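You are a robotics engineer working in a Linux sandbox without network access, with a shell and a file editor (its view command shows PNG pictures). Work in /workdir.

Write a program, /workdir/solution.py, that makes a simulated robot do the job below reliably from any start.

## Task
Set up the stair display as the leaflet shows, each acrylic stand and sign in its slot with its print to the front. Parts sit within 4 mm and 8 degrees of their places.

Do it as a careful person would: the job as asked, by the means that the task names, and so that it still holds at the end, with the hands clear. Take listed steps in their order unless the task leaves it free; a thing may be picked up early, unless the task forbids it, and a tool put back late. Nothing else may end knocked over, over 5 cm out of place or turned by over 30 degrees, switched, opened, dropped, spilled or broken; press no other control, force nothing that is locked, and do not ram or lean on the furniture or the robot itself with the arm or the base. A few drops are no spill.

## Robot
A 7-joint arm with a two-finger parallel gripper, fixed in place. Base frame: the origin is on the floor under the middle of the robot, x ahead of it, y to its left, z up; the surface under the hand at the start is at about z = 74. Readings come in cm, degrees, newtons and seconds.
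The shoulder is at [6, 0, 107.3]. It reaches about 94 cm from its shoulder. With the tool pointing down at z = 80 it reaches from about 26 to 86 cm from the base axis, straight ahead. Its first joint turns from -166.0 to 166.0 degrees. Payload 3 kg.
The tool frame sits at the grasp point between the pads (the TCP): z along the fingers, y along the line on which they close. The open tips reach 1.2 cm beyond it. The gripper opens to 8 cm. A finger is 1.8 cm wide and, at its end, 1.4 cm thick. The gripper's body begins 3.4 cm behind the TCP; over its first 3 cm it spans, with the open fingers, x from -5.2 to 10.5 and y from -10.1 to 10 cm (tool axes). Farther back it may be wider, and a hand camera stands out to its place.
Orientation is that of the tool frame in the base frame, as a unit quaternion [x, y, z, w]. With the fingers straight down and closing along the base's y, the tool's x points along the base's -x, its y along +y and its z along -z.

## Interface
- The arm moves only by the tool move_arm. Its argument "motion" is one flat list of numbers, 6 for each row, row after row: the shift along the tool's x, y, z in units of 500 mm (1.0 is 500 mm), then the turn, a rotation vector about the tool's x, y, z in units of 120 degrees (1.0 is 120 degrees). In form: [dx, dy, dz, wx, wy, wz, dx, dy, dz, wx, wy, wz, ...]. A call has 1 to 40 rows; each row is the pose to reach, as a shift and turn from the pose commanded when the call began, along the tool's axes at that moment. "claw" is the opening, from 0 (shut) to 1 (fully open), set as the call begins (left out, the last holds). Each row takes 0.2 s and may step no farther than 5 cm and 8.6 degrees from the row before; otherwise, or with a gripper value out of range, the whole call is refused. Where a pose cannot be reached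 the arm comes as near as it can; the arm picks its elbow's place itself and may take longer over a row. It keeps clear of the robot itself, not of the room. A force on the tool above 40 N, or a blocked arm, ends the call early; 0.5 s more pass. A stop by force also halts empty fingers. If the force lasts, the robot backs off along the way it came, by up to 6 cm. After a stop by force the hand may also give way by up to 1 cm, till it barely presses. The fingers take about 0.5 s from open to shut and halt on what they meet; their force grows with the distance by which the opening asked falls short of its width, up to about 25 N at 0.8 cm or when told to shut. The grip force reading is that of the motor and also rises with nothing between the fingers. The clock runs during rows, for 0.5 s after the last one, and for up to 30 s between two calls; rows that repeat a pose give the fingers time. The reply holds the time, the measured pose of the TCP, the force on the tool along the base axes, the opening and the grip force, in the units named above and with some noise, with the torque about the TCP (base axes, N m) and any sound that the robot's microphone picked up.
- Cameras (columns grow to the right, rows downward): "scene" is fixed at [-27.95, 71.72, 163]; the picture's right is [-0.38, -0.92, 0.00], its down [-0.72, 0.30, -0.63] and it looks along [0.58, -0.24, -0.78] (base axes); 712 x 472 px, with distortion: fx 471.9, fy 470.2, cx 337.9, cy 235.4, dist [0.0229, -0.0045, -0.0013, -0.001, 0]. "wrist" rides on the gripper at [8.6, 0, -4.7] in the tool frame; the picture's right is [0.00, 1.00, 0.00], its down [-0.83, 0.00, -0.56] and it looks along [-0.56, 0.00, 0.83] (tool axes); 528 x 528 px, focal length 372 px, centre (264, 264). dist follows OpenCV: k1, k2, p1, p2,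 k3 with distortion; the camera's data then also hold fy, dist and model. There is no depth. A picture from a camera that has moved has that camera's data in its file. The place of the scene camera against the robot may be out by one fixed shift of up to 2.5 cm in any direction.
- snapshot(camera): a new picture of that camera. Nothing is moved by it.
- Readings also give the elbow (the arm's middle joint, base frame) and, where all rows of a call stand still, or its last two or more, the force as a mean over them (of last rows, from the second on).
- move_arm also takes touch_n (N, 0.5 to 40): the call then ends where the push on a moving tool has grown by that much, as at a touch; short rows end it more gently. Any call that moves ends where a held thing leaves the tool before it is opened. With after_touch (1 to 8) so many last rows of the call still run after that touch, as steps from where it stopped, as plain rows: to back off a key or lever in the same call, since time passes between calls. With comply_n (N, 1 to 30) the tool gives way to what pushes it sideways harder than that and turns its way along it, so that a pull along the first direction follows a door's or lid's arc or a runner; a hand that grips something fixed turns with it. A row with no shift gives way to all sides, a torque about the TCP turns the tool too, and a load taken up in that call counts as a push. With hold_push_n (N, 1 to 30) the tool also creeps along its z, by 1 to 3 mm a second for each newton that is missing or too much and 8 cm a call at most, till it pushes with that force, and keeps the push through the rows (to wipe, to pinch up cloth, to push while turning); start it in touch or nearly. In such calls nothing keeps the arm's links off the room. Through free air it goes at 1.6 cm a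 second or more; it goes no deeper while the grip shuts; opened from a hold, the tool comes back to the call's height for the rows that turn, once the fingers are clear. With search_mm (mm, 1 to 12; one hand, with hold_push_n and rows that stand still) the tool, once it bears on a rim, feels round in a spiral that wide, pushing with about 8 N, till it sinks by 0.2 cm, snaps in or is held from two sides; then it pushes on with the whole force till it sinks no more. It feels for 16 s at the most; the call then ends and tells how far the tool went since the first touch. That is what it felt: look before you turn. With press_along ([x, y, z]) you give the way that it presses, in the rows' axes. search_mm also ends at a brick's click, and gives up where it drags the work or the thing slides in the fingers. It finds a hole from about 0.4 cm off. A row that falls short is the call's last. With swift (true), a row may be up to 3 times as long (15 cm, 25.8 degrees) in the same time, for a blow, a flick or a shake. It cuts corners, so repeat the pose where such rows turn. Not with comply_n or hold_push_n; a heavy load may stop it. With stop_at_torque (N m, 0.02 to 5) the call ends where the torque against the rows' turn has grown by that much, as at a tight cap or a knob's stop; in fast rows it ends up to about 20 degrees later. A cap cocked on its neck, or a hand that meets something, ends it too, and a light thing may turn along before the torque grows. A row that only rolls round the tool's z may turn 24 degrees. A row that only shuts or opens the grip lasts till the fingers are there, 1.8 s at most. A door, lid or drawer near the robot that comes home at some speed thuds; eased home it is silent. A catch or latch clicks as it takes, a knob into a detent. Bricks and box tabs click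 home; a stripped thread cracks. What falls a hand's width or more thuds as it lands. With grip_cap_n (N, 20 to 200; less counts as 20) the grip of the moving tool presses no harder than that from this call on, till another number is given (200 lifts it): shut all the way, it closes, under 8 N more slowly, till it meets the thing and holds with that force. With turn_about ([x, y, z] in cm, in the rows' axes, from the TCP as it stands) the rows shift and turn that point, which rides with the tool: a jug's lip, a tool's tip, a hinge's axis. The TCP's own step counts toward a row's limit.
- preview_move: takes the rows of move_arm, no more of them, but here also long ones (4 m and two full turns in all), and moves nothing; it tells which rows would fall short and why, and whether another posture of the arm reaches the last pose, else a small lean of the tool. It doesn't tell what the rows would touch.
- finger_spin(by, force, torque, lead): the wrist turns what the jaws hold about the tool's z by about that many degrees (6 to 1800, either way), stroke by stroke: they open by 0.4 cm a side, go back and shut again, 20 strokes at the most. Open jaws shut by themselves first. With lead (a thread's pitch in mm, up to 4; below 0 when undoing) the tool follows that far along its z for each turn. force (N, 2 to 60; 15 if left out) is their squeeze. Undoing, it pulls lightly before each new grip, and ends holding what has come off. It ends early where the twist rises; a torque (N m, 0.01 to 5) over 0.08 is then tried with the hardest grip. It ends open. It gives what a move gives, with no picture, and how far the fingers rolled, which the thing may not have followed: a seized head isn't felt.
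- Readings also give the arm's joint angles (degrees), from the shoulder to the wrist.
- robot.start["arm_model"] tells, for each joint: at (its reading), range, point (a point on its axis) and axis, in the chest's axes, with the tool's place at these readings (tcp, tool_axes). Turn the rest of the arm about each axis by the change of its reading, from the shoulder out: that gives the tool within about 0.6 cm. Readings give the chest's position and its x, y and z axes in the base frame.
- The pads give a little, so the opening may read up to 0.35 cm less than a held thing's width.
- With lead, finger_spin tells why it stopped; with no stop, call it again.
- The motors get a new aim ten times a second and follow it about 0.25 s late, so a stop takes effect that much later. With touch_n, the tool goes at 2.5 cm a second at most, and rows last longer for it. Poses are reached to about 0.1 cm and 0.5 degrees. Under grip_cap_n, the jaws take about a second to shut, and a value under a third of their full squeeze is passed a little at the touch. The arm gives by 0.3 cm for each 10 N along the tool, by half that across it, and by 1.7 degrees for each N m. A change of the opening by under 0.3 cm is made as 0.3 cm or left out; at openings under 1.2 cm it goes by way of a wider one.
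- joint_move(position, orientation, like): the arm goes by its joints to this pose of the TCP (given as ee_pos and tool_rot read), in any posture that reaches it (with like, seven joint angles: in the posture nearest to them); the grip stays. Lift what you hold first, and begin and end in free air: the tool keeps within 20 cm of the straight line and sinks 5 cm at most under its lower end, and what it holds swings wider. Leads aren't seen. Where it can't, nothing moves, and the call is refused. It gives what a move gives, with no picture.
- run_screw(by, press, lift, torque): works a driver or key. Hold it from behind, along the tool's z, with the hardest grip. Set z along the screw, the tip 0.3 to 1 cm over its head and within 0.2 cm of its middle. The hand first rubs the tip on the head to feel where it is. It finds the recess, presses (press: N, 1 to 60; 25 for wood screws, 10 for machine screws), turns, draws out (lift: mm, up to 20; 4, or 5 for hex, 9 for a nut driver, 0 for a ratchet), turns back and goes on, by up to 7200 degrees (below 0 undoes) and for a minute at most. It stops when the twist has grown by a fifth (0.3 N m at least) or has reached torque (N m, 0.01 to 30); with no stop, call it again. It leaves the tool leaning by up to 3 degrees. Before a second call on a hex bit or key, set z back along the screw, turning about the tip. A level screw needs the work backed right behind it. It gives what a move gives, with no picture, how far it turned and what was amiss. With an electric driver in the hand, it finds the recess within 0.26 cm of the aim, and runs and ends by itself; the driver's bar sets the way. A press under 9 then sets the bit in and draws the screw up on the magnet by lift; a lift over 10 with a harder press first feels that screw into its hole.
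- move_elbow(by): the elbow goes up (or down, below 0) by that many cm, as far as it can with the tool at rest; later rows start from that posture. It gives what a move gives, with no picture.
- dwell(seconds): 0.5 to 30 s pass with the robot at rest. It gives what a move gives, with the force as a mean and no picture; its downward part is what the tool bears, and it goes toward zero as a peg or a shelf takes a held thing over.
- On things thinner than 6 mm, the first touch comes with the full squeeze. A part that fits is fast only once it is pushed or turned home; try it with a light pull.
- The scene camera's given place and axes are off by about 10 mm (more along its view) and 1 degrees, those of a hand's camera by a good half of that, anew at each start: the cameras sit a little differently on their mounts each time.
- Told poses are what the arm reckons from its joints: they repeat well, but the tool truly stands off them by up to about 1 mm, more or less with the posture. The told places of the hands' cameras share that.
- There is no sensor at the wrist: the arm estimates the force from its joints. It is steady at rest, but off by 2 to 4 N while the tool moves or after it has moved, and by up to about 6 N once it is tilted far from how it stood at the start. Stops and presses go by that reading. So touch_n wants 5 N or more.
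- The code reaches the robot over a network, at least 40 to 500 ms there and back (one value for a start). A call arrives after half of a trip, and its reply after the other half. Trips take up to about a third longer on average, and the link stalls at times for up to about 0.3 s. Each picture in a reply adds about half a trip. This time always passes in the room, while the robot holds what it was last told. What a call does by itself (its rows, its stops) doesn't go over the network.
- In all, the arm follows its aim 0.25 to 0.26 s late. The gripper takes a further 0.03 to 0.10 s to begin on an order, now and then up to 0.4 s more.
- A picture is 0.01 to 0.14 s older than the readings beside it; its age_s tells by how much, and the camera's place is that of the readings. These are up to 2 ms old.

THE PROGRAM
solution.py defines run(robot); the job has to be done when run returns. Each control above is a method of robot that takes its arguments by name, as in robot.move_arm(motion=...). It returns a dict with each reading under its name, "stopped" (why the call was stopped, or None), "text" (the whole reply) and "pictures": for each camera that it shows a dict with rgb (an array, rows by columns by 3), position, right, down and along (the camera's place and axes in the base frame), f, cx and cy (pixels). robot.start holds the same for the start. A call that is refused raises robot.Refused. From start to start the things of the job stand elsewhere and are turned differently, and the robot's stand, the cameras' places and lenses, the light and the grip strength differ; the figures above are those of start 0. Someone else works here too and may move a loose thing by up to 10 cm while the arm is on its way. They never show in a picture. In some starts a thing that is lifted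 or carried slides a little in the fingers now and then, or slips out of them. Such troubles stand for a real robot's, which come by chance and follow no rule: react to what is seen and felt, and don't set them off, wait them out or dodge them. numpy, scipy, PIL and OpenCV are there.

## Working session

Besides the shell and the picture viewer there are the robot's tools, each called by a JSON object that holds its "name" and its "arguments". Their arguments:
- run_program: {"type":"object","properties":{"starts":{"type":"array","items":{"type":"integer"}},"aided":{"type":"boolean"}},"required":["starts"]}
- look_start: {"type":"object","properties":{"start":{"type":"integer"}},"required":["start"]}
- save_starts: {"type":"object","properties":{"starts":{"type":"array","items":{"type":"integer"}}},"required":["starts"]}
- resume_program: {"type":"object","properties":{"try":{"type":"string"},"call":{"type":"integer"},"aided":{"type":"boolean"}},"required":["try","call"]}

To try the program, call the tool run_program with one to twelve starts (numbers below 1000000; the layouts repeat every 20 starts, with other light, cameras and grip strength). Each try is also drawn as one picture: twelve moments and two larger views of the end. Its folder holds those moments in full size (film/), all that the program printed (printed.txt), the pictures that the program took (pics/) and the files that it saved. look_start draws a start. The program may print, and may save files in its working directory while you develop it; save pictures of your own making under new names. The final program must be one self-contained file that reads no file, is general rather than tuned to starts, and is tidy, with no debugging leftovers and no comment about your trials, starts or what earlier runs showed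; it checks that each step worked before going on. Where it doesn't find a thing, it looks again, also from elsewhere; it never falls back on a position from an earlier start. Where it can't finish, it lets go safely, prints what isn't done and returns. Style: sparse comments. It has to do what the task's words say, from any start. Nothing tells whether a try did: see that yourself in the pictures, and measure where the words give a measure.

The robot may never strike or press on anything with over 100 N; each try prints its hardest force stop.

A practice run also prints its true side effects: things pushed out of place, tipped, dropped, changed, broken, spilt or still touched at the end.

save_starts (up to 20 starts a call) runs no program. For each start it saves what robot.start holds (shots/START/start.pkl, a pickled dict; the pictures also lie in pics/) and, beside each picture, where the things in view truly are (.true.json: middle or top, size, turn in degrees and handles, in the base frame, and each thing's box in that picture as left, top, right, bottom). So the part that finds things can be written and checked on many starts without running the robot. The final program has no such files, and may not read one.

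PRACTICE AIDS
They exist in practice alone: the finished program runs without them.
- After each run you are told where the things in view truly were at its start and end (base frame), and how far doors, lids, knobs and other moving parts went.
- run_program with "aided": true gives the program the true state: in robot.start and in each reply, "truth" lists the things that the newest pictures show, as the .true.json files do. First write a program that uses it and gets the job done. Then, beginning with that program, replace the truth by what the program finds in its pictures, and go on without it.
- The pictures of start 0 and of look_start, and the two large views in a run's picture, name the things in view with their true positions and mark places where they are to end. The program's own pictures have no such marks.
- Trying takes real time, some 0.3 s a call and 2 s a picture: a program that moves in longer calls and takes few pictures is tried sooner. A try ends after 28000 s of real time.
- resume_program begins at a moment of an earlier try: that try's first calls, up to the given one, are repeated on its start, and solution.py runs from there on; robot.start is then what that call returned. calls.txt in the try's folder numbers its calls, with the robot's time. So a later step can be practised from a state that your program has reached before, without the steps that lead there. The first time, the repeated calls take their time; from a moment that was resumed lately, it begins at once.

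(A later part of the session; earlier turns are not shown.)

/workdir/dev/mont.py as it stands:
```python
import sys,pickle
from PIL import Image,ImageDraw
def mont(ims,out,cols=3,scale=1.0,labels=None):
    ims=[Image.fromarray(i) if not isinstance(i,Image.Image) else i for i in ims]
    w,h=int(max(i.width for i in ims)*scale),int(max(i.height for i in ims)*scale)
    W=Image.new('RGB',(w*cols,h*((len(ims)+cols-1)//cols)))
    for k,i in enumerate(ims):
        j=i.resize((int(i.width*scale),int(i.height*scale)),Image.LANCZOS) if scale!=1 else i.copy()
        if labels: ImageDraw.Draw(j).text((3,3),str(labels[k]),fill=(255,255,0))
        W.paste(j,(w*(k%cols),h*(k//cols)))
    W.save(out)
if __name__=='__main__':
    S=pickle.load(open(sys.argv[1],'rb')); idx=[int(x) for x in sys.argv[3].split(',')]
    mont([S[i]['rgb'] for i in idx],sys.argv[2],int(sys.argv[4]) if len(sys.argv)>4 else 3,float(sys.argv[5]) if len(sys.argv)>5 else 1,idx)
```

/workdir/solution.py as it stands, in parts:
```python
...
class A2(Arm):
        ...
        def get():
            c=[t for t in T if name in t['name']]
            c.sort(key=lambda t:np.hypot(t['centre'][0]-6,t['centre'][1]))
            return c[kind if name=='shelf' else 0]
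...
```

View /workdir/v/a.png

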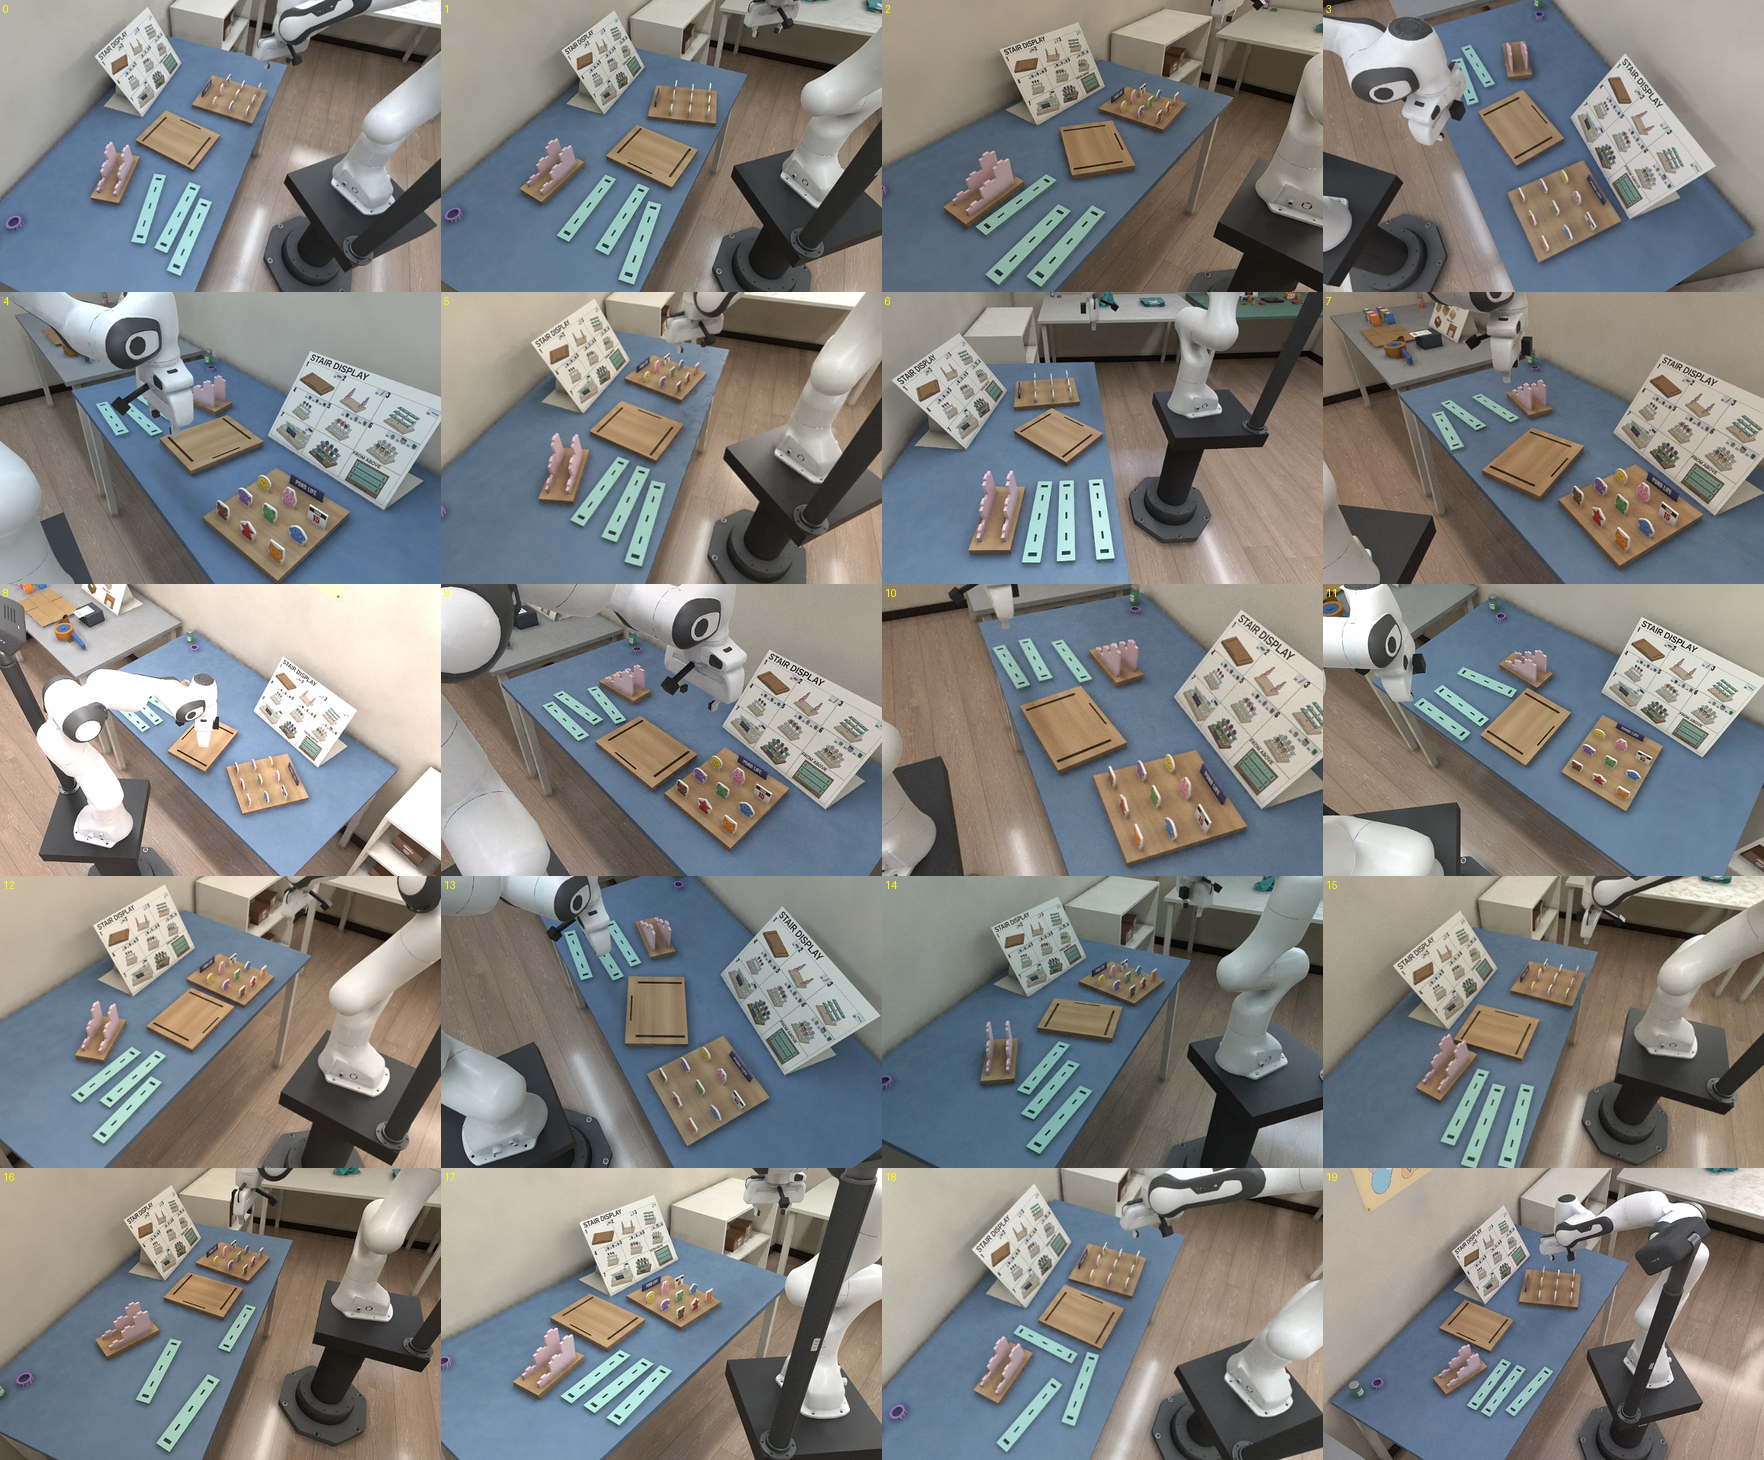

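```bash
mkdir -p /workdir/dev/src; cd /workdir/dev/src
cat > 10_core.py <<'EOF'
"""Sets up the stair display as its leaflet shows. Lengths are in cm, poses are 4x4 matrices."""
import itertools
from collections import namedtuple

import cv2
import numpy as np
from scipy.ndimage import gaussian_filter1d, map_coordinates, maximum_filter, maximum_filter1d
from scipy.optimize import least_squares, linear_sum_assignment
from scipy.spatial import ConvexHull
from scipy.spatial.transform import Rotation

TABLE = 74.0
X, Y, Z = np.eye(3)


# ---------------------------------------------------------------- geometry

def rot(v):
    return cv2.Rodrigues(np.asarray(v, float))[0]


def rotvec(R):
    return Rotation.from_matrix(R[:3, :3]).as_rotvec()


def pose(p=(0, 0, 0), R=np.eye(3)):
    T = np.eye(4)
    T[:3, :3], T[:3, 3] = R, p
    return T


def shift(x, y, z):
    return pose((x, y, z))


def turn(axis, degrees):
    return pose(R=rot(np.radians(degrees) * np.asarray(axis)))


def inv(T):
    return pose(-T[:3, 3] @ T[:3, :3], T[:3, :3].T)


def apply(T, points):
    return points @ T[:3, :3].T + T[:3, 3]


def unit(v):
    return v / np.maximum(np.linalg.norm(v, axis=-1, keepdims=True), 1e-9)


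def apart(A, B):
    """Distance and angle (degrees) between two poses."""
    return np.linalg.norm(A[:3, 3] - B[:3, 3]), np.degrees(np.linalg.norm(rotvec(inv(A) @ B)))


def blend(A, B, t):
    return pose(A[:3, 3] + t * (B[:3, 3] - A[:3, 3]), A[:3, :3] @ rot(t * rotvec(inv(A) @ B)))


def rectangle(w, h, x=0.0, y=0.0):
    return np.array([(-w, -h), (w, -h), (w, h), (-w, h)]) / 2 + (x, y)


def prism(polygon, half):
    return np.array([(x, y, z) for z in (-half, half) for x, y in polygon])


def box_corners(box):
    return np.array(list(itertools.product(*np.reshape(box, (3, 2)))), float)


def planes_of(corners):
    return np.unique(ConvexHull(corners).equations.round(5), axis=0)


def ray_entry(planes, origin, rays):
    """Where origin + t * ray enters a convex solid; inf for a miss."""
    rate = rays @ planes[:, :3].T
    t = -(planes[:, :3] @ origin + planes[:, 3]) / np.where(abs(rate) < 1e-9, 1e-9, rate)
    enter = np.where(rate <= -1e-9, t, 0).max(1)
    leave = np.where(rate > -1e-9, t, np.inf).min(1)
    return np.where(enter < leave, enter, np.inf)


def along_outline(polygon, step):
    """Points on a closed polygon with the direction of the side that each lies on."""
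    points, ways = [], []
    for a, b in zip(polygon, np.roll(polygon, -1, 0)):
        n = max(1, round(np.linalg.norm(b - a) / step))
        points += [a + (b - a) * (k + .5) / n for k in range(n)]
        ways += [unit(b - a)] * n
    return np.array(points), np.array(ways)
EOF
cat > 30_arm.py <<'EOF'


# ---------------------------------------------------------------- arm

SHOULDER = np.array([6.0, 0.0, 107.3])
DOWN = turn(Y, 180)


def posture(tools):
    """Elbow-up posture for tool poses: shoulder-wrist distance, joints 6 and 7, wrist and elbow."""
    x, y, z = tools[:, :3, 0], tools[:, :3, 1], tools[:, :3, 2]
    flange = tools[:, :3, 3] - 20.7 * z - SHOULDER
    forearm = unit(flange * (1, 1, 0))
    side = np.cross(Z, forearm)
    for _ in range(4):
        out = unit(forearm - z * (forearm * z).sum(1, keepdims=True))
        out *= np.where((np.cross(out, z) * side).sum(1, keepdims=True) < -.8, -1, 1)
        wrist = flange - 8.8 * out
        span = np.linalg.norm(wrist, axis=1)
        level = unit(wrist * (1, 1, 0))
        rise = np.arcsin(wrist[:, 2] / span)
        bend = np.arccos(np.clip((span ** 2 + 39.28 ** 2 - 32.66 ** 2) / (2 * 39.28 * span), -1, 1))
        pitch = (rise - bend - .212)[:, None]
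        forearm = level * np.cos(pitch) + Z * np.sin(pitch)
    q6 = np.degrees(np.arctan2((forearm * out).sum(1), (forearm * z).sum(1)))
    q7 = (np.degrees(np.arctan2((out * y).sum(1), -(out * x).sum(1))) + 225) % 360 - 225
    return span, q6, q7, wrist + SHOULDER, forearm


def strain(tools):
    """How awkward tool poses are for the arm; inf where they are out of reach."""
    span, q6, q7 = posture(tools)[:3]
    spare = np.minimum(q7 + 209, 119 - q7)
    cost = (np.clip(span - 67, 0, None) / 4) ** 2 + (np.clip(25 - spare, 0, None) / 20) ** 2
    cost += (np.clip(30 - q6, 0, None) / 25) ** 2
    return np.where((span < 71.2) & (span > 27) & (spare > 4) & (q6 > 3) & (q6 < 165), cost, np.inf)


def to_polar(T, q7=None):
    """Bearing, radius, height, lean (two angles) and twist of a tool pose."""
    d = T[:3, 3] - SHOULDER
    bearing = np.arctan2(d[1], d[0])
    R = rot(-bearing * Z) @ T[:3, :3] @ DOWN[:3, :3]
    lean = unit(np.cross(Z, R[:, 2])) * np.arccos(np.clip(R[2, 2], -1, 1))
    R = rot(-lean) @ R
    near = -np.radians(posture(T[None])[2][0] if q7 is None else q7)
    twist = (np.arctan2(R[1, 0], R[0, 0]) - near + np.pi) % (2 * np.pi) - np.pi + near
    return np.array([bearing, np.hypot(d[0], d[1]), T[2, 3], lean[0], lean[1], twist])


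def from_polar(c):
    R = rot(c[0] * Z)
    return pose(R @ (c[1], 0, 0) + (SHOULDER[0], SHOULDER[1], c[2]),
                R @ rot((c[3], c[4], 0)) @ rot(c[5] * Z) @ DOWN[:3, :3])


def swing(A, B, q7=None):
    """Closely spaced poses from A to B, round the robot and within the range of its last joint."""
    a, b = to_polar(A, q7), to_polar(B)
    d = abs(b - a)
    n = int(max(d[0] * max(a[1], b[1]) + d[1], d[2], 20 * np.linalg.norm(d[3:]))) + 2
    return [from_polar(a + (b - a) * t) for t in np.linspace(0, 1, n)]


def paced(path, step, sink, angle=7.0):
    """Rows along a path, at most step (sink when going down) and angle apart, easing in and out."""
    cost = [0.0]
    for A, B in zip(path, path[1:]):
        d, w = apart(A, B)
        cost.append(cost[-1] + max(d / step, (A[2, 3] - B[2, 3]) / sink, w / angle, 1e-6))
    n = int(np.ceil(cost[-1] + 1))
    pace = np.ones(n)
    pace[[0, -1]] = .5
    at = np.interp(np.cumsum(pace) / pace.sum() * cost[-1], cost, range(len(path)))
    return [blend(path[i], path[i + 1], t - i) for t in at for i in [min(int(t), len(path) - 2)]]


class Arm:
    def __init__(self, robot):
        self.robot = robot
        self.read(robot.start)
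        self.aim = self.tool.copy()

    def read(self, reply):
        self.tool = pose(reply["ee_pos"], Rotation.from_quat(reply["tool_rot"]).as_matrix())
        self.gap = reply["finger_gap"]
        self.force = np.array(reply["contact_force"], float)
        self.joints = np.array(reply["joint angles"], float)
        self.stopped = reply.get("stopped")

    def rows(self, poses):
        steps = [inv(self.aim) @ T for T in poses]
        return [float(v) for D in steps for v in (*D[:3, 3] / 50, *np.degrees(rotvec(D)) / 120)]

    def run(self, poses, gap=None, **options):
        """Goes through the poses; True if the last one was reached."""
        if gap is not None:
            options["claw"] = float(np.clip(gap / 8, 0, 1))
        for i in range(0, len(poses), 40):
            chunk = poses[i:i + 40]
            self.read(self.robot.move_arm(motion=self.rows(chunk), **options))
            d, w = apart(chunk[-1], self.tool)
            if self.stopped or d > .8 or w > 3:
                self.aim = self.tool.copy()
                return False
            # The commanded pose is never told; the readings scatter round it.
            self.aim = blend(chunk[-1], self.tool, .3 if d < .2 and w < .8 else .9)
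        return True

    def line(self, T, step=2.0, **options):
        return self.run(paced([self.aim, T], step, step), **options)

    def grip(self, gap):
        self.run([self.aim] * 3, gap)
        return self.gap

    def can_follow(self, poses):
        picks = np.unique(np.linspace(0, len(poses) - 1, 30).round().astype(int))
        try:
            reply = self.robot.preview_move(motion=self.rows([poses[i] for i in picks]))
        except self.robot.Refused:
            return True
        return "fall short" not in reply["text"]
EOF
cd /workdir; cat > dev/ex5.py <<'EOF'

import pickle
MOUNT=pose((8.6,0,-4.7),np.array([[0,1,0],[-np.cos(.5978),0,-np.sin(.5978)],[-np.sin(.5978),0,np.cos(.5978)]]).T)
def look(target,az,el,dist):
    az,el=np.radians(az),np.radians(el)
    al=np.array([np.cos(az)*np.cos(el),np.sin(az)*np.cos(el),-np.sin(el)]); ri=np.array([-np.sin(az),np.cos(az),0])
    return pose(np.array(target)-al*dist,np.array([ri,np.cross(al,ri),al]).T)@inv(MOUNT)
def run(robot):
    arm=Arm(robot); S=[]; log=open('log.txt','w')
    truth=robot.start['truth']
    def go(T,z=None):
        if not np.isfinite(strain(T[None])[0]): print('unreach',T[:3,3].round(1),posture(T[None])[:3],file=log); return False
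        path=swing(arm.aim,T,arm.joints[6])
        if z: path=[path[0]]+[shift(0,0,max(0,z-P[2,3]))@P for P in path]+[T]
        ok=arm.run(paced(path,4.5,2.5)); po=posture(T[None])
        print(ok,arm.stopped,np.round(apart(T,arm.tool),2),arm.joints,np.round([po[0][0],po[1][0],po[2][0]],1),file=log); return ok
    def snap(tag):
        o=robot.snapshot(camera='wrist'); p=dict(o['pictures']['wrist']); p.update(tag=tag,tool=arm.tool.copy(),gap=arm.gap,truth=o.get('truth')); S.append(p)
    th={t['name']:t for t in truth}
    B=th['display base']; c=np.array(B['centre'])-SHOULDER; a0=np.degrees(np.arctan2(c[1],c[0]))
    arm.line(shift(0,0,10)@arm.aim,4)
    for a in (a0-35,a0,a0+35):
        if go(look(apply(turn(Z,a),np.array([66,0,74.]))+(6,0,0),a,68,54)): snap('survey')
    c=np.array(B['centre'])+(0,0,1.1)
    for da,el,d in ((0,70,36),(-85,75,30),(85,60,28),(170,85,26),(120,80,22),(20,55,24)):
        if go(look(c,a0+da,el,d)): snap('base')
    st=[t for t in truth if 'acrylic' in t['name'] or 'price' in t['name']]
    yaw=st[0]['yaw']; c=np.mean([t['centre'] for t in st],0)
    if go(look(c,yaw+90,55,30),102): snap('tray')
    if CLOSE(B):
        for t in st+[th['name plate']]:
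            for da,el,d in ((0,42,16),(-30,48,16),(30,48,16)):
                if go(look(t['centre'],yaw+90+da,el,d)): snap(t['name'])
        # hand probe on the star's tip
        tip=np.array(th['star acrylic stand']['centre']); tip[2]=th['star acrylic stand']['foot_top_z'][1]
        for fl,x,y in [(0,0,4),(0,0,6),(0,0,8),(0,0,9),(0,0,9.5),(0,0,10),(0,1,6),(0,1.7,6),(0,2.3,6),(0,3,6),(0,-1,6),(0,-1.7,6),(0,-2.3,6),(0,-3,6),(180,0,-4),(180,0,-6),(180,0,-8),(180,0,-9),(180,0,-9.5),(180,0,-10),(-90,-3.3,0),(-90,-4,0),(-90,-4.8,0),(90,4.5,0),(90,6,0),(90,7.5,0),(90,9,0),(90,10,0)]:
            R=turn(Z,yaw+fl)@DOWN
            if abs(fl)==90 and (R[:3,0]*x)@rot(np.radians(yaw)*Z)[:,1]<0: R=turn(Z,180)@R
            T=pose(tip-R[:3,:3]@(x,y,-2.2),R[:3,:3])
            if not go(T,86 if apart(T,arm.aim)[1]>5 else None): continue
            arm.grip(1.5)
            arm.line(shift(0,0,-3.2)@T,.12,touch_n=5)
            print('probe',fl,x,y,apply(inv(arm.tool),tip).round(2),arm.force,bool(arm.stopped),file=log)
            arm.line(T,2)
    pickle.dump(S,open('shots.pkl','wb')); log.close()
CLOSE=lambda B: abs(B['yaw']+39)<1 and abs(B['centre'][0]-61.3)<.2
EOF
cat dev/src/10_core.py dev/src/30_arm.py dev/ex5.py > solution.py; python3 -c "
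import solution as s, numpy as np
print(s.posture((s.shift(47.05,13.07,100.65)@s.DOWN)[None]))"
```

```text
(array([37.04798949]), array([49.57594793]), array([17.66106963]), array([[ 38.664763  ,  10.40020591, 121.35      ]]), array([[ 0.72538605,  0.23095726, -0.64843953]]))
```

{"name": "run_program", "arguments": {"starts": [2,8,4,14,5,7,10,16], "aided": true}}

```text
start 2: the program ran to its end; ended at 274 s after 162 calls; force stops 3, the hardest at 57 N; side effects: none; picture: runs/007_start2/film.png
truly, at the start (base frame, cm): display base middle [61.3, 16.9, 75.1], turned -39.0 degrees; stepped side panel middle [68.4, 53.9, 80.6], turned -89.0 degrees; stepped side panel middle [74.4, 54.0, 80.6], turned -89.0 degrees; slotted shelf middle [42.4, 50.7, 74.5], turned -86.0 degrees; slotted shelf middle [50.0, 56.1, 74.5], turned -86.0 degrees; slotted shelf middle [62.4, 49.5, 74.5], turned -90.0 degrees; frog acrylic stand middle [59.4, -16.3, 77.9], turned -86.0 degrees; price sign middle [67.5, -23.7, 77.7], turned -86.0 degrees; bird acrylic stand middle [66.2, -7.8, 77.7], turned -86.0 degrees; cat acrylic stand middle [52.5, -24.9, 78.0], turned -86.0 degrees; rabbit acrylic stand middle [66.9, -15.7, 78.3], turned -86.0 degrees; bear acrylic stand middle [51.3, -8.9, 77.9], turned -86.0 degrees; cloud acrylic stand middle [60.0, -24.3, 77.7], turned -86.0 degrees; star acrylic stand middle [51.9, -16.9, 78.0], turned -86.0 degrees; fish acrylic stand middle [58.8, -8.4, 77.7], turned -86.0 degrees; name plate middle [74.1, -15.2, 77.0], turned -86.0 degrees
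truly, at the end (base frame, cm): display base middle [61.3, 16.9, 75.1], turned -39.0 degrees; stepped side panel middle [68.4, 53.9, 80.6], turned -89.0 degrees; stepped side panel middle [74.4, 54.0, 80.6], turned -89.0 degrees; slotted shelf middle [42.4, 50.7, 74.5], turned -86.0 degrees; slotted shelf middle [50.0, 56.1, 74.5], turned -86.0 degrees; slotted shelf middle [62.4, 49.5, 74.5], turned -90.0 degrees; frog acrylic stand middle [59.4, -16.3, 77.9], turned -86.0 degrees; price sign middle [67.5, -23.7, 77.7], turned -86.0 degrees; bird acrylic stand middle [66.2, -7.8, 77.7], turned -86.0 degrees; cat acrylic stand middle [52.5, -24.9, 78.0], turned -86.0 degrees; rabbit acrylic stand middle [66.9, -15.7, 78.3], turned -86.0 degrees; bear acrylic stand middle [51.3, -8.9, 77.9], turned -86.0 degrees; cloud acrylic stand middle [60.0, -24.3, 77.7], turned -86.0 degrees; star acrylic stand middle [51.9, -16.9, 78.0], turned -86.0 degrees; fish acrylic stand middle [58.8, -8.4, 77.7], turned -86.0 degrees; name plate middle [74.1, -15.2, 77.0], turned -86.0 degrees

start 8: the program ran to its end; ended at 30 s after 19 calls; force stops 0; side effects: none; picture: runs/007_start8/film.png
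truly, at the start (base frame, cm): display base middle [38.2, 42.2, 75.1], turned -121.0 degrees; stepped side panel middle [32.4, 74.6, 80.6], turned -41.0 degrees; slotted shelf middle [1.9, 57.5, 74.5], turned -44.0 degrees; slotted shelf middle [7.8, 62.3, 74.5], turned -46.0 degrees; slotted shelf middle [18.5, 63.2, 74.5], turned -37.0 degrees; frog acrylic stand middle [62.6, 20.6, 77.9], turned -72.0 degrees; price sign middle [72.2, 15.3, 77.7], turned -72.0 degrees; bird acrylic stand middle [67.4, 30.5, 77.7], turned -72.0 degrees; cat acrylic stand middle [57.9, 10.8, 78.0], turned -72.0 degrees; rabbit acrylic stand middle [69.8, 22.9, 78.3], turned -72.0 degrees; bear acrylic stand middle [53.0, 26.0, 77.9], turned -72.0 degrees; cloud acrylic stand middle [65.0, 13.0, 77.7], turned -72.0 degrees; star acrylic stand middle [55.5, 18.4, 78.0], turned -72.0 degrees; fish acrylic stand middle [60.2, 28.2, 77.7], turned -72.0 degrees; name plate middle [76.7, 25.1, 77.0], turned -72.0 degrees; large slotted block middle [65.5, 21.5, 75.0], turned -72.0 degrees
truly, at the end (base frame, cm): display base middle [38.2, 42.2, 75.1], turned -121.0 degrees; stepped side panel middle [28.4, 70.1, 80.6], turned -41.0 degrees; stepped side panel middle [32.4, 74.6, 80.6], turned -41.0 degrees; slotted shelf middle [1.9, 57.5, 74.5], turned -44.0 degrees; slotted shelf middle [7.8, 62.3, 74.5], turned -46.0 degrees; slotted shelf middle [18.5, 63.2, 74.5], turned -37.0 degrees; frog acrylic stand middle [62.6, 20.6, 77.9], turned -72.0 degrees; price sign middle [72.2, 15.3, 77.7], turned -72.0 degrees; bird acrylic stand middle [67.4, 30.5, 77.7], turned -72.0 degrees; cat acrylic stand middle [57.9, 10.8, 78.0], turned -72.0 degrees; rabbit acrylic stand middle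 [69.8, 22.9, 78.3], turned -72.0 degrees; bear acrylic stand middle [53.0, 26.0, 77.9], turned -72.0 degrees; cloud acrylic stand middle [65.0, 13.0, 77.7], turned -72.0 degrees; star acrylic stand middle [55.5, 18.4, 78.0], turned -72.0 degrees; fish acrylic stand middle [60.2, 28.2, 77.7], turned -72.0 degrees; name plate middle [76.7, 25.1, 77.0], turned -72.0 degrees

start 4: the program ran to its end; ended at 42 s after 21 calls; force stops 0; side effects: none; picture: runs/007_start4/film.png
truly, at the start (base frame, cm): display base middle [63.7, 25.6, 75.1], turned 0.0 degrees; stepped side panel middle [74.5, 50.1, 80.6], turned -76.0 degrees; stepped side panel middle [80.3, 51.5, 80.6], turned -76.0 degrees; slotted shelf middle [42.7, 59.5, 74.5], turned -93.0 degrees; slotted shelf middle [51.1, 53.0, 74.5], turned -88.0 degrees; slotted shelf middle [59.6, 59.5, 74.5], turned -84.0 degrees; frog acrylic stand middle [56.3, -10.6, 77.9], turned -81.0 degrees; price sign middle [64.9, -17.3, 77.7], turned -81.0 degrees; bird acrylic stand middle [62.5, -1.5, 77.7], turned -81.0 degrees; cat acrylic stand middle [50.1, -19.6, 78.0], turned -81.0 degrees; rabbit acrylic stand middle [63.7, -9.4, 78.3], turned -81.0 degrees; bear acrylic stand middle [47.7, -3.8, 77.9], turned -81.0 degrees; cloud acrylic stand middle [57.5, -18.5, 77.7], turned -81.0 degrees; star acrylic stand middle [48.9, -11.7, 78.0], turned -81.0 degrees; fish acrylic stand middle [55.1, -2.7, 77.7], turned -81.0 degrees; name plate middle [70.9, -8.3, 77.0], turned -81.0 degrees
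truly, at the end (base frame, cm): display base middle [63.7, 25.6, 75.1], turned 0.0 degrees; slotted shelf middle [42.7, 59.5, 74.5], turned -93.0 degrees; slotted shelf middle [51.1, 53.0, 74.5], turned -88.0 degrees; slotted shelf middle [59.6, 59.5, 74.5], turned -84.0 degrees; frog acrylic stand middle [56.3, -10.6, 77.9], turned -81.0 degrees; price sign middle [64.9, -17.3, 77.7], turned -81.0 degrees; bird acrylic stand middle [62.5, -1.5, 77.7], turned -81.0 degrees; cat acrylic stand middle [50.1, -19.6, 78.0], turned -81.0 degrees; rabbit acrylic stand middle [63.7, -9.4, 78.3], turned -81.0 degrees; bear acrylic stand middle [47.7, -3.8, 77.9], turned -81.0 degrees; cloud acrylic stand middle [57.5, -18.5, 77.7], turned -81.0 degrees; star acrylic stand middle [48.9, -11.7, 78.0], turned -81.0 degrees; fish acrylic stand middle [55.1, -2.7, 77.7], turned -81.0 degrees; name plate middle [70.9, -8.3, 77.0], turned -81.0 degrees; large slotted block middle [59.3, -10.1, 75.0], turned -81.0 degrees

start 14: the program ran to its end; ended at 36 s after 19 calls; force stops 0; side effects: none; picture: runs/007_start14/film.png
truly, at the start (base frame, cm): display base middle [47.2, -37.4, 75.1], turned -32.0 degrees; stepped side panel middle [75.7, -23.0, 80.6], turned -103.0 degrees; stepped side panel middle [81.5, -24.3, 80.6], turned -103.0 degrees; slotted shelf middle [66.2, 5.2, 74.5], turned 40.0 degrees; slotted shelf middle [65.8, -6.7, 74.5], turned -137.0 degrees; slotted shelf middle [65.6, -16.7, 74.5], turned -134.0 degrees; frog acrylic stand middle [21.5, -55.0, 77.9], turned -147.0 degrees; price sign middle [18.9, -65.7, 77.7], turned -147.0 degrees; bird acrylic stand middle [32.3, -57.0, 77.7], turned -147.0 degrees; cat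 acrylic stand middle [10.7, -53.1, 78.0], turned -147.0 degrees; rabbit acrylic stand middle [25.6, -61.3, 78.3], turned -147.0 degrees; bear acrylic stand middle [24.2, -44.4, 77.9], turned -147.0 degrees; cloud acrylic stand middle [14.8, -59.4, 77.7], turned -147.0 degrees; star acrylic stand middle [17.5, -48.7, 78.0], turned -147.0 degrees; fish acrylic stand middle [28.2, -50.7, 77.7], turned -147.0 degrees; name plate middle [29.6, -67.4, 77.0], turned -147.0 degrees
truly, at the end (base frame, cm): display base middle [47.2, -37.4, 75.1], turned -32.0 degrees; stepped side panel middle [75.7, -23.0, 80.6], turned -103.0 degrees; stepped side panel middle [81.5, -24.3, 80.6], turned -103.0 degrees; slotted shelf middle [66.2, 5.2, 74.5], turned 40.0 degrees; slotted shelf middle [65.8, -6.7, 74.5], turned -137.0 degrees; slotted shelf middle [65.6, -16.7, 74.5], turned -134.0 degrees; frog acrylic stand middle [21.5, -55.0, 77.9], turned -147.0 degrees; price sign middle [18.9, -65.7, 77.7], turned -147.0 degrees; bird acrylic stand middle [32.3, -57.0, 77.7], turned -147.0 degrees; cat acrylic stand middle [10.7, -53.1, 78.0], turned -147.0 degrees; rabbit acrylic stand middle [25.6, -61.3, 78.3], turned -147.0 degrees; bear acrylic stand middle [24.2, -44.4, 77.9], turned -147.0 degrees; cloud acrylic stand middle [14.8, -59.4, 77.7], turned -147.0 degrees; star acrylic stand middle [17.5, -48.7, 78.0], turned -147.0 degrees; fish acrylic stand middle [28.2, -50.7, 77.7], turned -147.0 degrees; name plate middle [29.6, -67.4, 77.0], turned -147.0 degrees

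start 5: the program ran to its end; ended at 31 s after 19 calls; force stops 0; side effects: none; picture: runs/007_start5/film.png
truly, at the start (base frame, cm): display base middle [36.1, 46.1, 75.1], turned 35.0 degrees; stepped side panel middle [25.3, 71.3, 80.6], turned -30.0 degrees; stepped side panel middle [28.3, 76.5, 80.6], turned -30.0 degrees; slotted shelf middle [2.4, 57.6, 74.5], turned -40.0 degrees; slotted shelf middle [10.2, 60.0, 74.5], turned -45.0 degrees; slotted shelf middle [17.3, 65.4, 74.5], turned -51.0 degrees; frog acrylic stand middle [59.0, 20.0, 77.9], turned -58.0 degrees; price sign middle [69.6, 17.2, 77.7], turned -58.0 degrees; bird acrylic stand middle [61.1, 30.8, 77.7], turned -58.0 degrees; cat acrylic stand middle [56.9, 9.2, 78.0], turned -58.0 degrees; rabbit acrylic stand middle [65.4, 24.0, 78.3], turned -58.0 degrees; bear acrylic stand middle [48.4, 22.8, 77.9], turned -58.0 degrees; cloud acrylic stand middle [63.2, 13.2, 77.7], turned -58.0 degrees; star acrylic stand middle [52.7, 16.0, 78.0], turned -58.0 degrees; fish acrylic stand middle [54.8, 26.7, 77.7], turned -58.0 degrees; name plate middle [71.6, 27.8, 77.0], turned -58.0 degrees
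truly, at the end (base frame, cm): display base middle [36.1, 46.1, 75.1], turned 35.0 degrees; stepped side panel middle [25.3, 71.3, 80.6], turned -30.0 degrees; stepped side panel middle [28.3, 76.5, 80.6], turned -30.0 degrees; slotted shelf middle [2.4, 57.6, 74.5], turned -40.0 degrees; slotted shelf middle [10.2, 60.0, 74.5], turned -45.0 degrees; slotted shelf middle [17.3, 65.4, 74.5], turned -51.0 degrees; frog acrylic stand middle [59.0, 20.0, 77.9], turned -58.0 degrees; price sign middle [69.6, 17.2, 77.7], turned -58.0 degrees; bird acrylic stand middle [61.1, 30.8, 77.7], turned -58.0 degrees; cat acrylic stand middle [56.9, 9.2, 78.0], turned -58.0 degrees; rabbit acrylic stand middle [65.4, 24.0, 78.3], turned -58.0 degrees; bear acrylic stand middle [48.4, 22.8, 77.9], turned -58.0 degrees; cloud acrylic stand middle [63.2, 13.2, 77.7], turned -58.0 degrees; star acrylic stand middle [52.7, 16.0, 78.0], turned -58.0 degrees; fish acrylic stand middle [54.8, 26.7, 77.7], turned -58.0 degrees; name plate middle [71.6, 27.8, 77.0], turned -58.0 degrees

start 7: the program ran to its end; ended at 34 s after 19 calls; force stops 0; side effects: none; picture: runs/007_start7/film.png
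truly, at the start (base frame, cm): display base middle [39.3, 46.8, 75.1], turned 66.0 degrees; stepped side panel middle [29.0, 80.6, 80.6], turned -54.0 degrees; stepped side panel middle [33.8, 84.2, 80.6], turned -54.0 degrees; slotted shelf middle [6.0, 59.6, 74.5], turned -54.0 degrees; slotted shelf middle [8.0, 70.4, 74.5], turned 140.0 degrees; slotted shelf middle [18.7, 77.4, 74.5], turned -40.0 degrees; frog acrylic stand middle [63.7, 28.5, 77.9], turned -50.0 degrees; price sign middle [74.6, 27.2, 77.7], turned -50.0 degrees; bird acrylic stand middle [64.3, 39.5, 77.7], turned -50.0 degrees; cat acrylic stand middle [63.0, 17.6, 78.0], turned -50.0 degrees; rabbit acrylic stand middle [69.4, 33.3, 78.3], turned -50.0 degrees; bear acrylic stand middle [52.8, 29.9, 77.9], turned -50.0 degrees; cloud acrylic stand middle [68.8, 22.4, 77.7], turned -50.0 degrees; star acrylic stand middle [57.9, 23.8, 78.0], turned -50.0 degrees; fish acrylic stand middle [58.6, 34.7, 77.7], turned -50.0 degrees; name plate middle [75.1, 38.0, 77.0], turned -50.0 degrees
truly, at the end (base frame, cm): display base middle [39.3, 46.8, 75.1], turned 66.0 degrees; stepped side panel middle [29.0, 80.6, 80.6], turned -54.0 degrees; stepped side panel middle [33.8, 84.2, 80.6], turned -54.0 degrees; slotted shelf middle [6.0, 59.6, 74.5], turned -54.0 degrees; slotted shelf middle [8.0, 70.4, 74.5], turned 140.0 degrees; slotted shelf middle [18.7, 77.4, 74.5], turned -40.0 degrees; frog acrylic stand middle [63.7, 28.5, 77.9], turned -50.0 degrees; price sign middle [74.6, 27.2, 77.7], turned -50.0 degrees; bird acrylic stand middle [64.3, 39.5, 77.7], turned -50.0 degrees; cat acrylic stand middle [63.0, 17.6, 78.0], turned -50.0 degrees; rabbit acrylic stand middle [69.4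, 33.3, 78.3], turned -50.0 degrees; bear acrylic stand middle [52.8, 29.9, 77.9], turned -50.0 degrees; cloud acrylic stand middle [68.8, 22.4, 77.7], turned -50.0 degrees; star acrylic stand middle [57.9, 23.8, 78.0], turned -50.0 degrees; fish acrylic stand middle [58.6, 34.7, 77.7], turned -50.0 degrees; name plate middle [75.1, 38.0, 77.0], turned -50.0 degrees

start 10: the program ran to its end; ended at 32 s after 19 calls; force stops 0; side effects: none; picture: runs/007_start10/film.png
truly, at the start (base frame, cm): display base middle [51.3, 18.6, 75.1], turned 96.0 degrees; stepped side panel middle [71.8, 40.5, 80.6], turned -86.0 degrees; stepped side panel middle [77.8, 40.9, 80.6], turned -86.0 degrees; slotted shelf middle [42.1, 53.4, 74.5], turned -84.0 degrees; slotted shelf middle [50.7, 54.4, 74.5], turned -89.0 degrees; slotted shelf middle [62.0, 49.0, 74.5], turned -87.0 degrees; frog acrylic stand middle [60.4, -12.7, 77.9], turned -95.0 degrees; price sign middle [67.2, -21.3, 77.7], turned -95.0 degrees; bird acrylic stand middle [68.5, -5.4, 77.7], turned -95.0 degrees; cat acrylic stand middle [52.3, -20.1, 78.0], turned -95.0 degrees; rabbit acrylic stand middle [67.8, -13.3, 78.3], turned -95.0 degrees; bear acrylic stand middle [53.5, -4.2, 77.9], turned -95.0 degrees; cloud acrylic stand middle [59.7, -20.7, 77.7], turned -95.0 degrees; star acrylic stand middle [52.9, -12.1, 78.0], turned -95.0 degrees; fish acrylic stand middle [61.0, -4.8, 77.7], turned -95.0 degrees; name plate middle [75.1, -13.9, 77.0], turned -95.0 degrees
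truly, at the end (base frame, cm): display base middle [51.3, 18.6, 75.1], turned 96.0 degrees; slotted shelf middle [42.1, 53.4, 74.5], turned -84.0 degrees; slotted shelf middle [50.7, 54.4, 74.5], turned -89.0 degrees; frog acrylic stand middle [60.4, -12.7, 77.9], turned -95.0 degrees; price sign middle [67.2, -21.3, 77.7], turned -95.0 degrees; bird acrylic stand middle [68.5, -5.4, 77.7], turned -95.0 degrees; cat acrylic stand middle [52.3, -20.1, 78.0], turned -95.0 degrees; rabbit acrylic stand middle [67.8, -13.3, 78.3], turned -95.0 degrees; bear acrylic stand middle [53.5, -4.2, 77.9], turned -95.0 degrees; cloud acrylic stand middle [59.7, -20.7, 77.7], turned -95.0 degrees; star acrylic stand middle [52.9, -12.1, 78.0], turned -95.0 degrees; fish acrylic stand middle [61.0, -4.8, 77.7], turned -95.0 degrees; name plate middle [75.1, -13.9, 77.0], turned -95.0 degrees; large slotted block middle [63.4, -13.0, 75.0], turned -95.0 degrees

start 16: the program ran to its end; ended at 30 s after 19 calls; force stops 0; side effects: none; picture: runs/007_start16/film.png
truly, at the start (base frame, cm): display base middle [62.5, 17.6, 75.1], turned 175.0 degrees; stepped side panel middle [75.7, 51.1, 80.6], turned -120.0 degrees; stepped side panel middle [80.9, 48.1, 80.6], turned -120.0 degrees; slotted shelf middle [45.4, 67.0, 74.5], turned -99.0 degrees; slotted shelf middle [43.3, 30.0, 74.5], turned 85.0 degrees; slotted shelf middle [60.6, 57.4, 74.5], turned -85.0 degrees; frog acrylic stand middle [56.6, -10.5, 77.9], turned -100.0 degrees; price sign middle [62.5, -19.7, 77.7], turned -100.0 degrees; bird acrylic stand middle [65.4, -4.0, 77.7], turned -100.0 degrees; cat acrylic stand middle [47.8, -17.0, 78.0], turned -100.0 degrees; rabbit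 acrylic stand middle [64.0, -11.9, 78.3], turned -100.0 degrees; bear acrylic stand middle [50.6, -1.3, 77.9], turned -100.0 degrees; cloud acrylic stand middle [55.2, -18.4, 77.7], turned -100.0 degrees; star acrylic stand middle [49.2, -9.2, 78.0], turned -100.0 degrees; fish acrylic stand middle [58.0, -2.7, 77.7], turned -100.0 degrees; name plate middle [71.1, -13.2, 77.0], turned -100.0 degrees
truly, at the end (base frame, cm): display base middle [62.5, 17.6, 75.1], turned 175.0 degrees; stepped side panel middle [75.7, 51.1, 80.6], turned -120.0 degrees; stepped side panel middle [80.9, 48.1, 80.6], turned -120.0 degrees; slotted shelf middle [45.4, 67.0, 74.5], turned -99.0 degrees; slotted shelf middle [43.3, 30.0, 74.5], turned 85.0 degrees; slotted shelf middle [60.6, 57.4, 74.5], turned -85.0 degrees; frog acrylic stand middle [56.6, -10.5, 77.9], turned -100.0 degrees; price sign middle [62.5, -19.7, 77.7], turned -100.0 degrees; bird acrylic stand middle [65.4, -4.0, 77.7], turned -100.0 degrees; cat acrylic stand middle [47.8, -17.0, 78.0], turned -100.0 degrees; rabbit acrylic stand middle [64.0, -11.9, 78.3], turned -100.0 degrees; bear acrylic stand middle [50.6, -1.3, 77.9], turned -100.0 degrees; cloud acrylic stand middle [55.2, -18.4, 77.7], turned -100.0 degrees; star acrylic stand middle [49.2, -9.2, 78.0], turned -100.0 degrees; fish acrylic stand middle [58.0, -2.7, 77.7], turned -100.0 degrees; name plate middle [71.1, -13.2, 77.0], turned -100.0 degrees
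```

```bash
cd /workdir; head -14 runs/007_start2/log.txt; grep -v probe runs/007_start2/log.txt | grep -v ^True | cut -c1-200; grep probe runs/007_start2/log.txt; cat runs/007_start*/log.txt | grep -v probe| grep -v ^True | wc -l; python3 dev/mont.py runs/007_start8/shots.pkl v/a.png 0,1,2,3,5,8 3 0.75
```

```text
True None [0.06 0.19] [ 22.4   3.6 -41.7  97.5   2.   92.2  -1.6] [58.7 91.9  0. ]
True None [0.05 0.34] [ 37.8   2.9 -21.3  97.5   0.7  92.1  -0.4] [58.7 91.9  0. ]
True None [0.09 0.24] [53.5  2.4 -1.5 97.9 -0.1 91.7  0. ] [58.7 91.9  0. ]
True None [0.04 0.23] [ 33.2   7.  -16.8 113.5   1.8  74.   -1.4] [52.5 74.1  0. ]
True None [0.04 0.21] [ 35.3  13.9 -23.  115.8  29.   58.1  63.8] [51.3 56.2 67.5]
True None [0.03 0.14] [ 21.4  13.3  -9.5 120.2  -2.9  46.6 -87.9] [ 49.6  46.8 -85.8]
unreach [58.4 16.5 93.8] (array([46.56185871]), array([-2.32100121]), array([-72.76078052]))
True None [0.04 0.28] [ 35.4  15.9 -14.  128.5 -36.7  30.9 -83.9] [ 46.   33.1 -79.1]
True None [0.05 0.22] [ 29.9  10.6 -14.7 131.5   4.8  37.6 -25.5] [ 44.2  37.5 -22.3]
True None [0.12 0.21] [ 14.8  -5.4 -35.6 138.9  -3.8  45.  -22. ] [ 40.5  44.9 -25.1]
True None [0.05 0.19] [  7.2  17.6 -22.  136.5  37.4  17.5 -52.1] [ 41.  14. -41.]
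True None [0.03 0.15] [ 22.4  21.3 -36.3 133.1  26.7  24.1  -9.1] [42.9 21.4 12.4]
True None [0.02 0.31] [  3.7  19.5 -21.5 129.9  27.1  29.5 -74.1] [ 44.6  27.2 -64.6]
True None [0.07 0.38] [  0.6  30.9 -22.7 115.3  37.2  27.7 -53.6] [ 51.   23.1 -39.8]
unreach [58.4 16.5 93.8] (array([46.56185871]), array([-2.32100121]), array([-72.76078052]))
False stopped in row 22: the force on the tool passed its limit at 40 N (the readings are from after the stop); the commanded pose is now the measured one [3.46 0.43] [ 36.2  24.4 -52.  143.3  44.2  2
False stopped in row 3: the force on the tool passed its limit at 50 N (the readings are from after the stop); the commanded pose is now the measured one [3.71 3.06] [ 33.9  22.9 -49.2 144.8  47.8  23
False stopped in row 3: the force on the tool passed its limit at 57 N (the readings are from after the stop); the commanded pose is now the measured one [3.91 4.33] [ 31.5  21.2 -47.1 146.8  50.7  21
unreach [ 47.4 -17.2  78.8] (array([36.88051286]), array([14.97660799]), array([-206.57190963]))
unreach [ 45.9 -17.3  78.8] (array([35.57547911]), array([13.74184124]), array([-207.4555231]))
unreach [ 44.4 -17.4  78.8] (array([34.2835756]), array([12.52549611]), array([-208.39489596]))
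unreach [ 42.9 -17.5  78.8] (array([33.00605879]), array([11.3268159]), array([-209.3949219]))
unreach [ 41.9 -17.6  78.8] (array([32.16306012]), array([10.5372048]), array([-210.09794539]))
probe 0 0 9 [ 0.06  9.03 -3.96] [ 0.5 -0.6  1.6] True
probe 0 0 9.5 [-0.02  9.52 -5.42] [-1.1 -0.4  1.1] False
probe 0 0 10 [-0.01  9.95 -5.43] [-0.1  0.4 -0.4] False
probe 0 1 6 [ 1.03  5.92 -3.38] [ 0.5  0.7 -0.8] True
probe 0 1.7 6 [ 1.66  6.07 -3.49] [ 0.  -0.8  0.3] True
probe 0 2.3 6 [ 2.43  5.88 -4.04] [0.5 1.2 1.2] True
probe 0 3 6 [ 3.06  6.01 -4.51] [ 1.4 -0.3  1. ] True
probe 0 -1 6 [-1.1   5.92 -3.35] [ 0.2 -0.5  0.4] True
probe 0 -1.7 6 [-1.69  6.04 -3.37] [-0.1 -1.9 -0.2] True
probe 0 -2.3 6 [-2.36  5.96 -3.86] [-0.4 -1.1  0.2] True
probe 0 -3 6 [-2.94  6.04 -4.27] [ 0.3 -1.3 -0.4] True
probe 180 0 -4 [ 0.   -3.88 -3.37] [-1.2  0.1  1.7] True
probe 180 0 -6 [-0.03 -6.04 -3.33] [-1.5 -0.1  1.2] True
probe 180 0 -8 [ 0.02 -7.93 -3.33] [1.2 0.1 0.5] True
probe 180 0 -9 [ 0.05 -8.97 -3.38] [1.2 0.4 1.2] True
probe 180 0 -9.5 [ 0.03 -9.51 -5.4 ] [-0.3  0.2  0.7] False
probe 180 0 -10 [-0.   -9.98 -5.45] [-0.5 -0.4  0.5] False
probe -90 -3.3 0 [-3.27  0.04 -3.73] [ 0.4 -0.4  1.3] True
probe -90 -4 0 [-4.02 -0.02 -3.67] [-0.2  0.   0.2] True
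probe -90 -4.8 0 [-4.76 -0.04 -4.44] [-1.6  0.3  1. ] True
18
```

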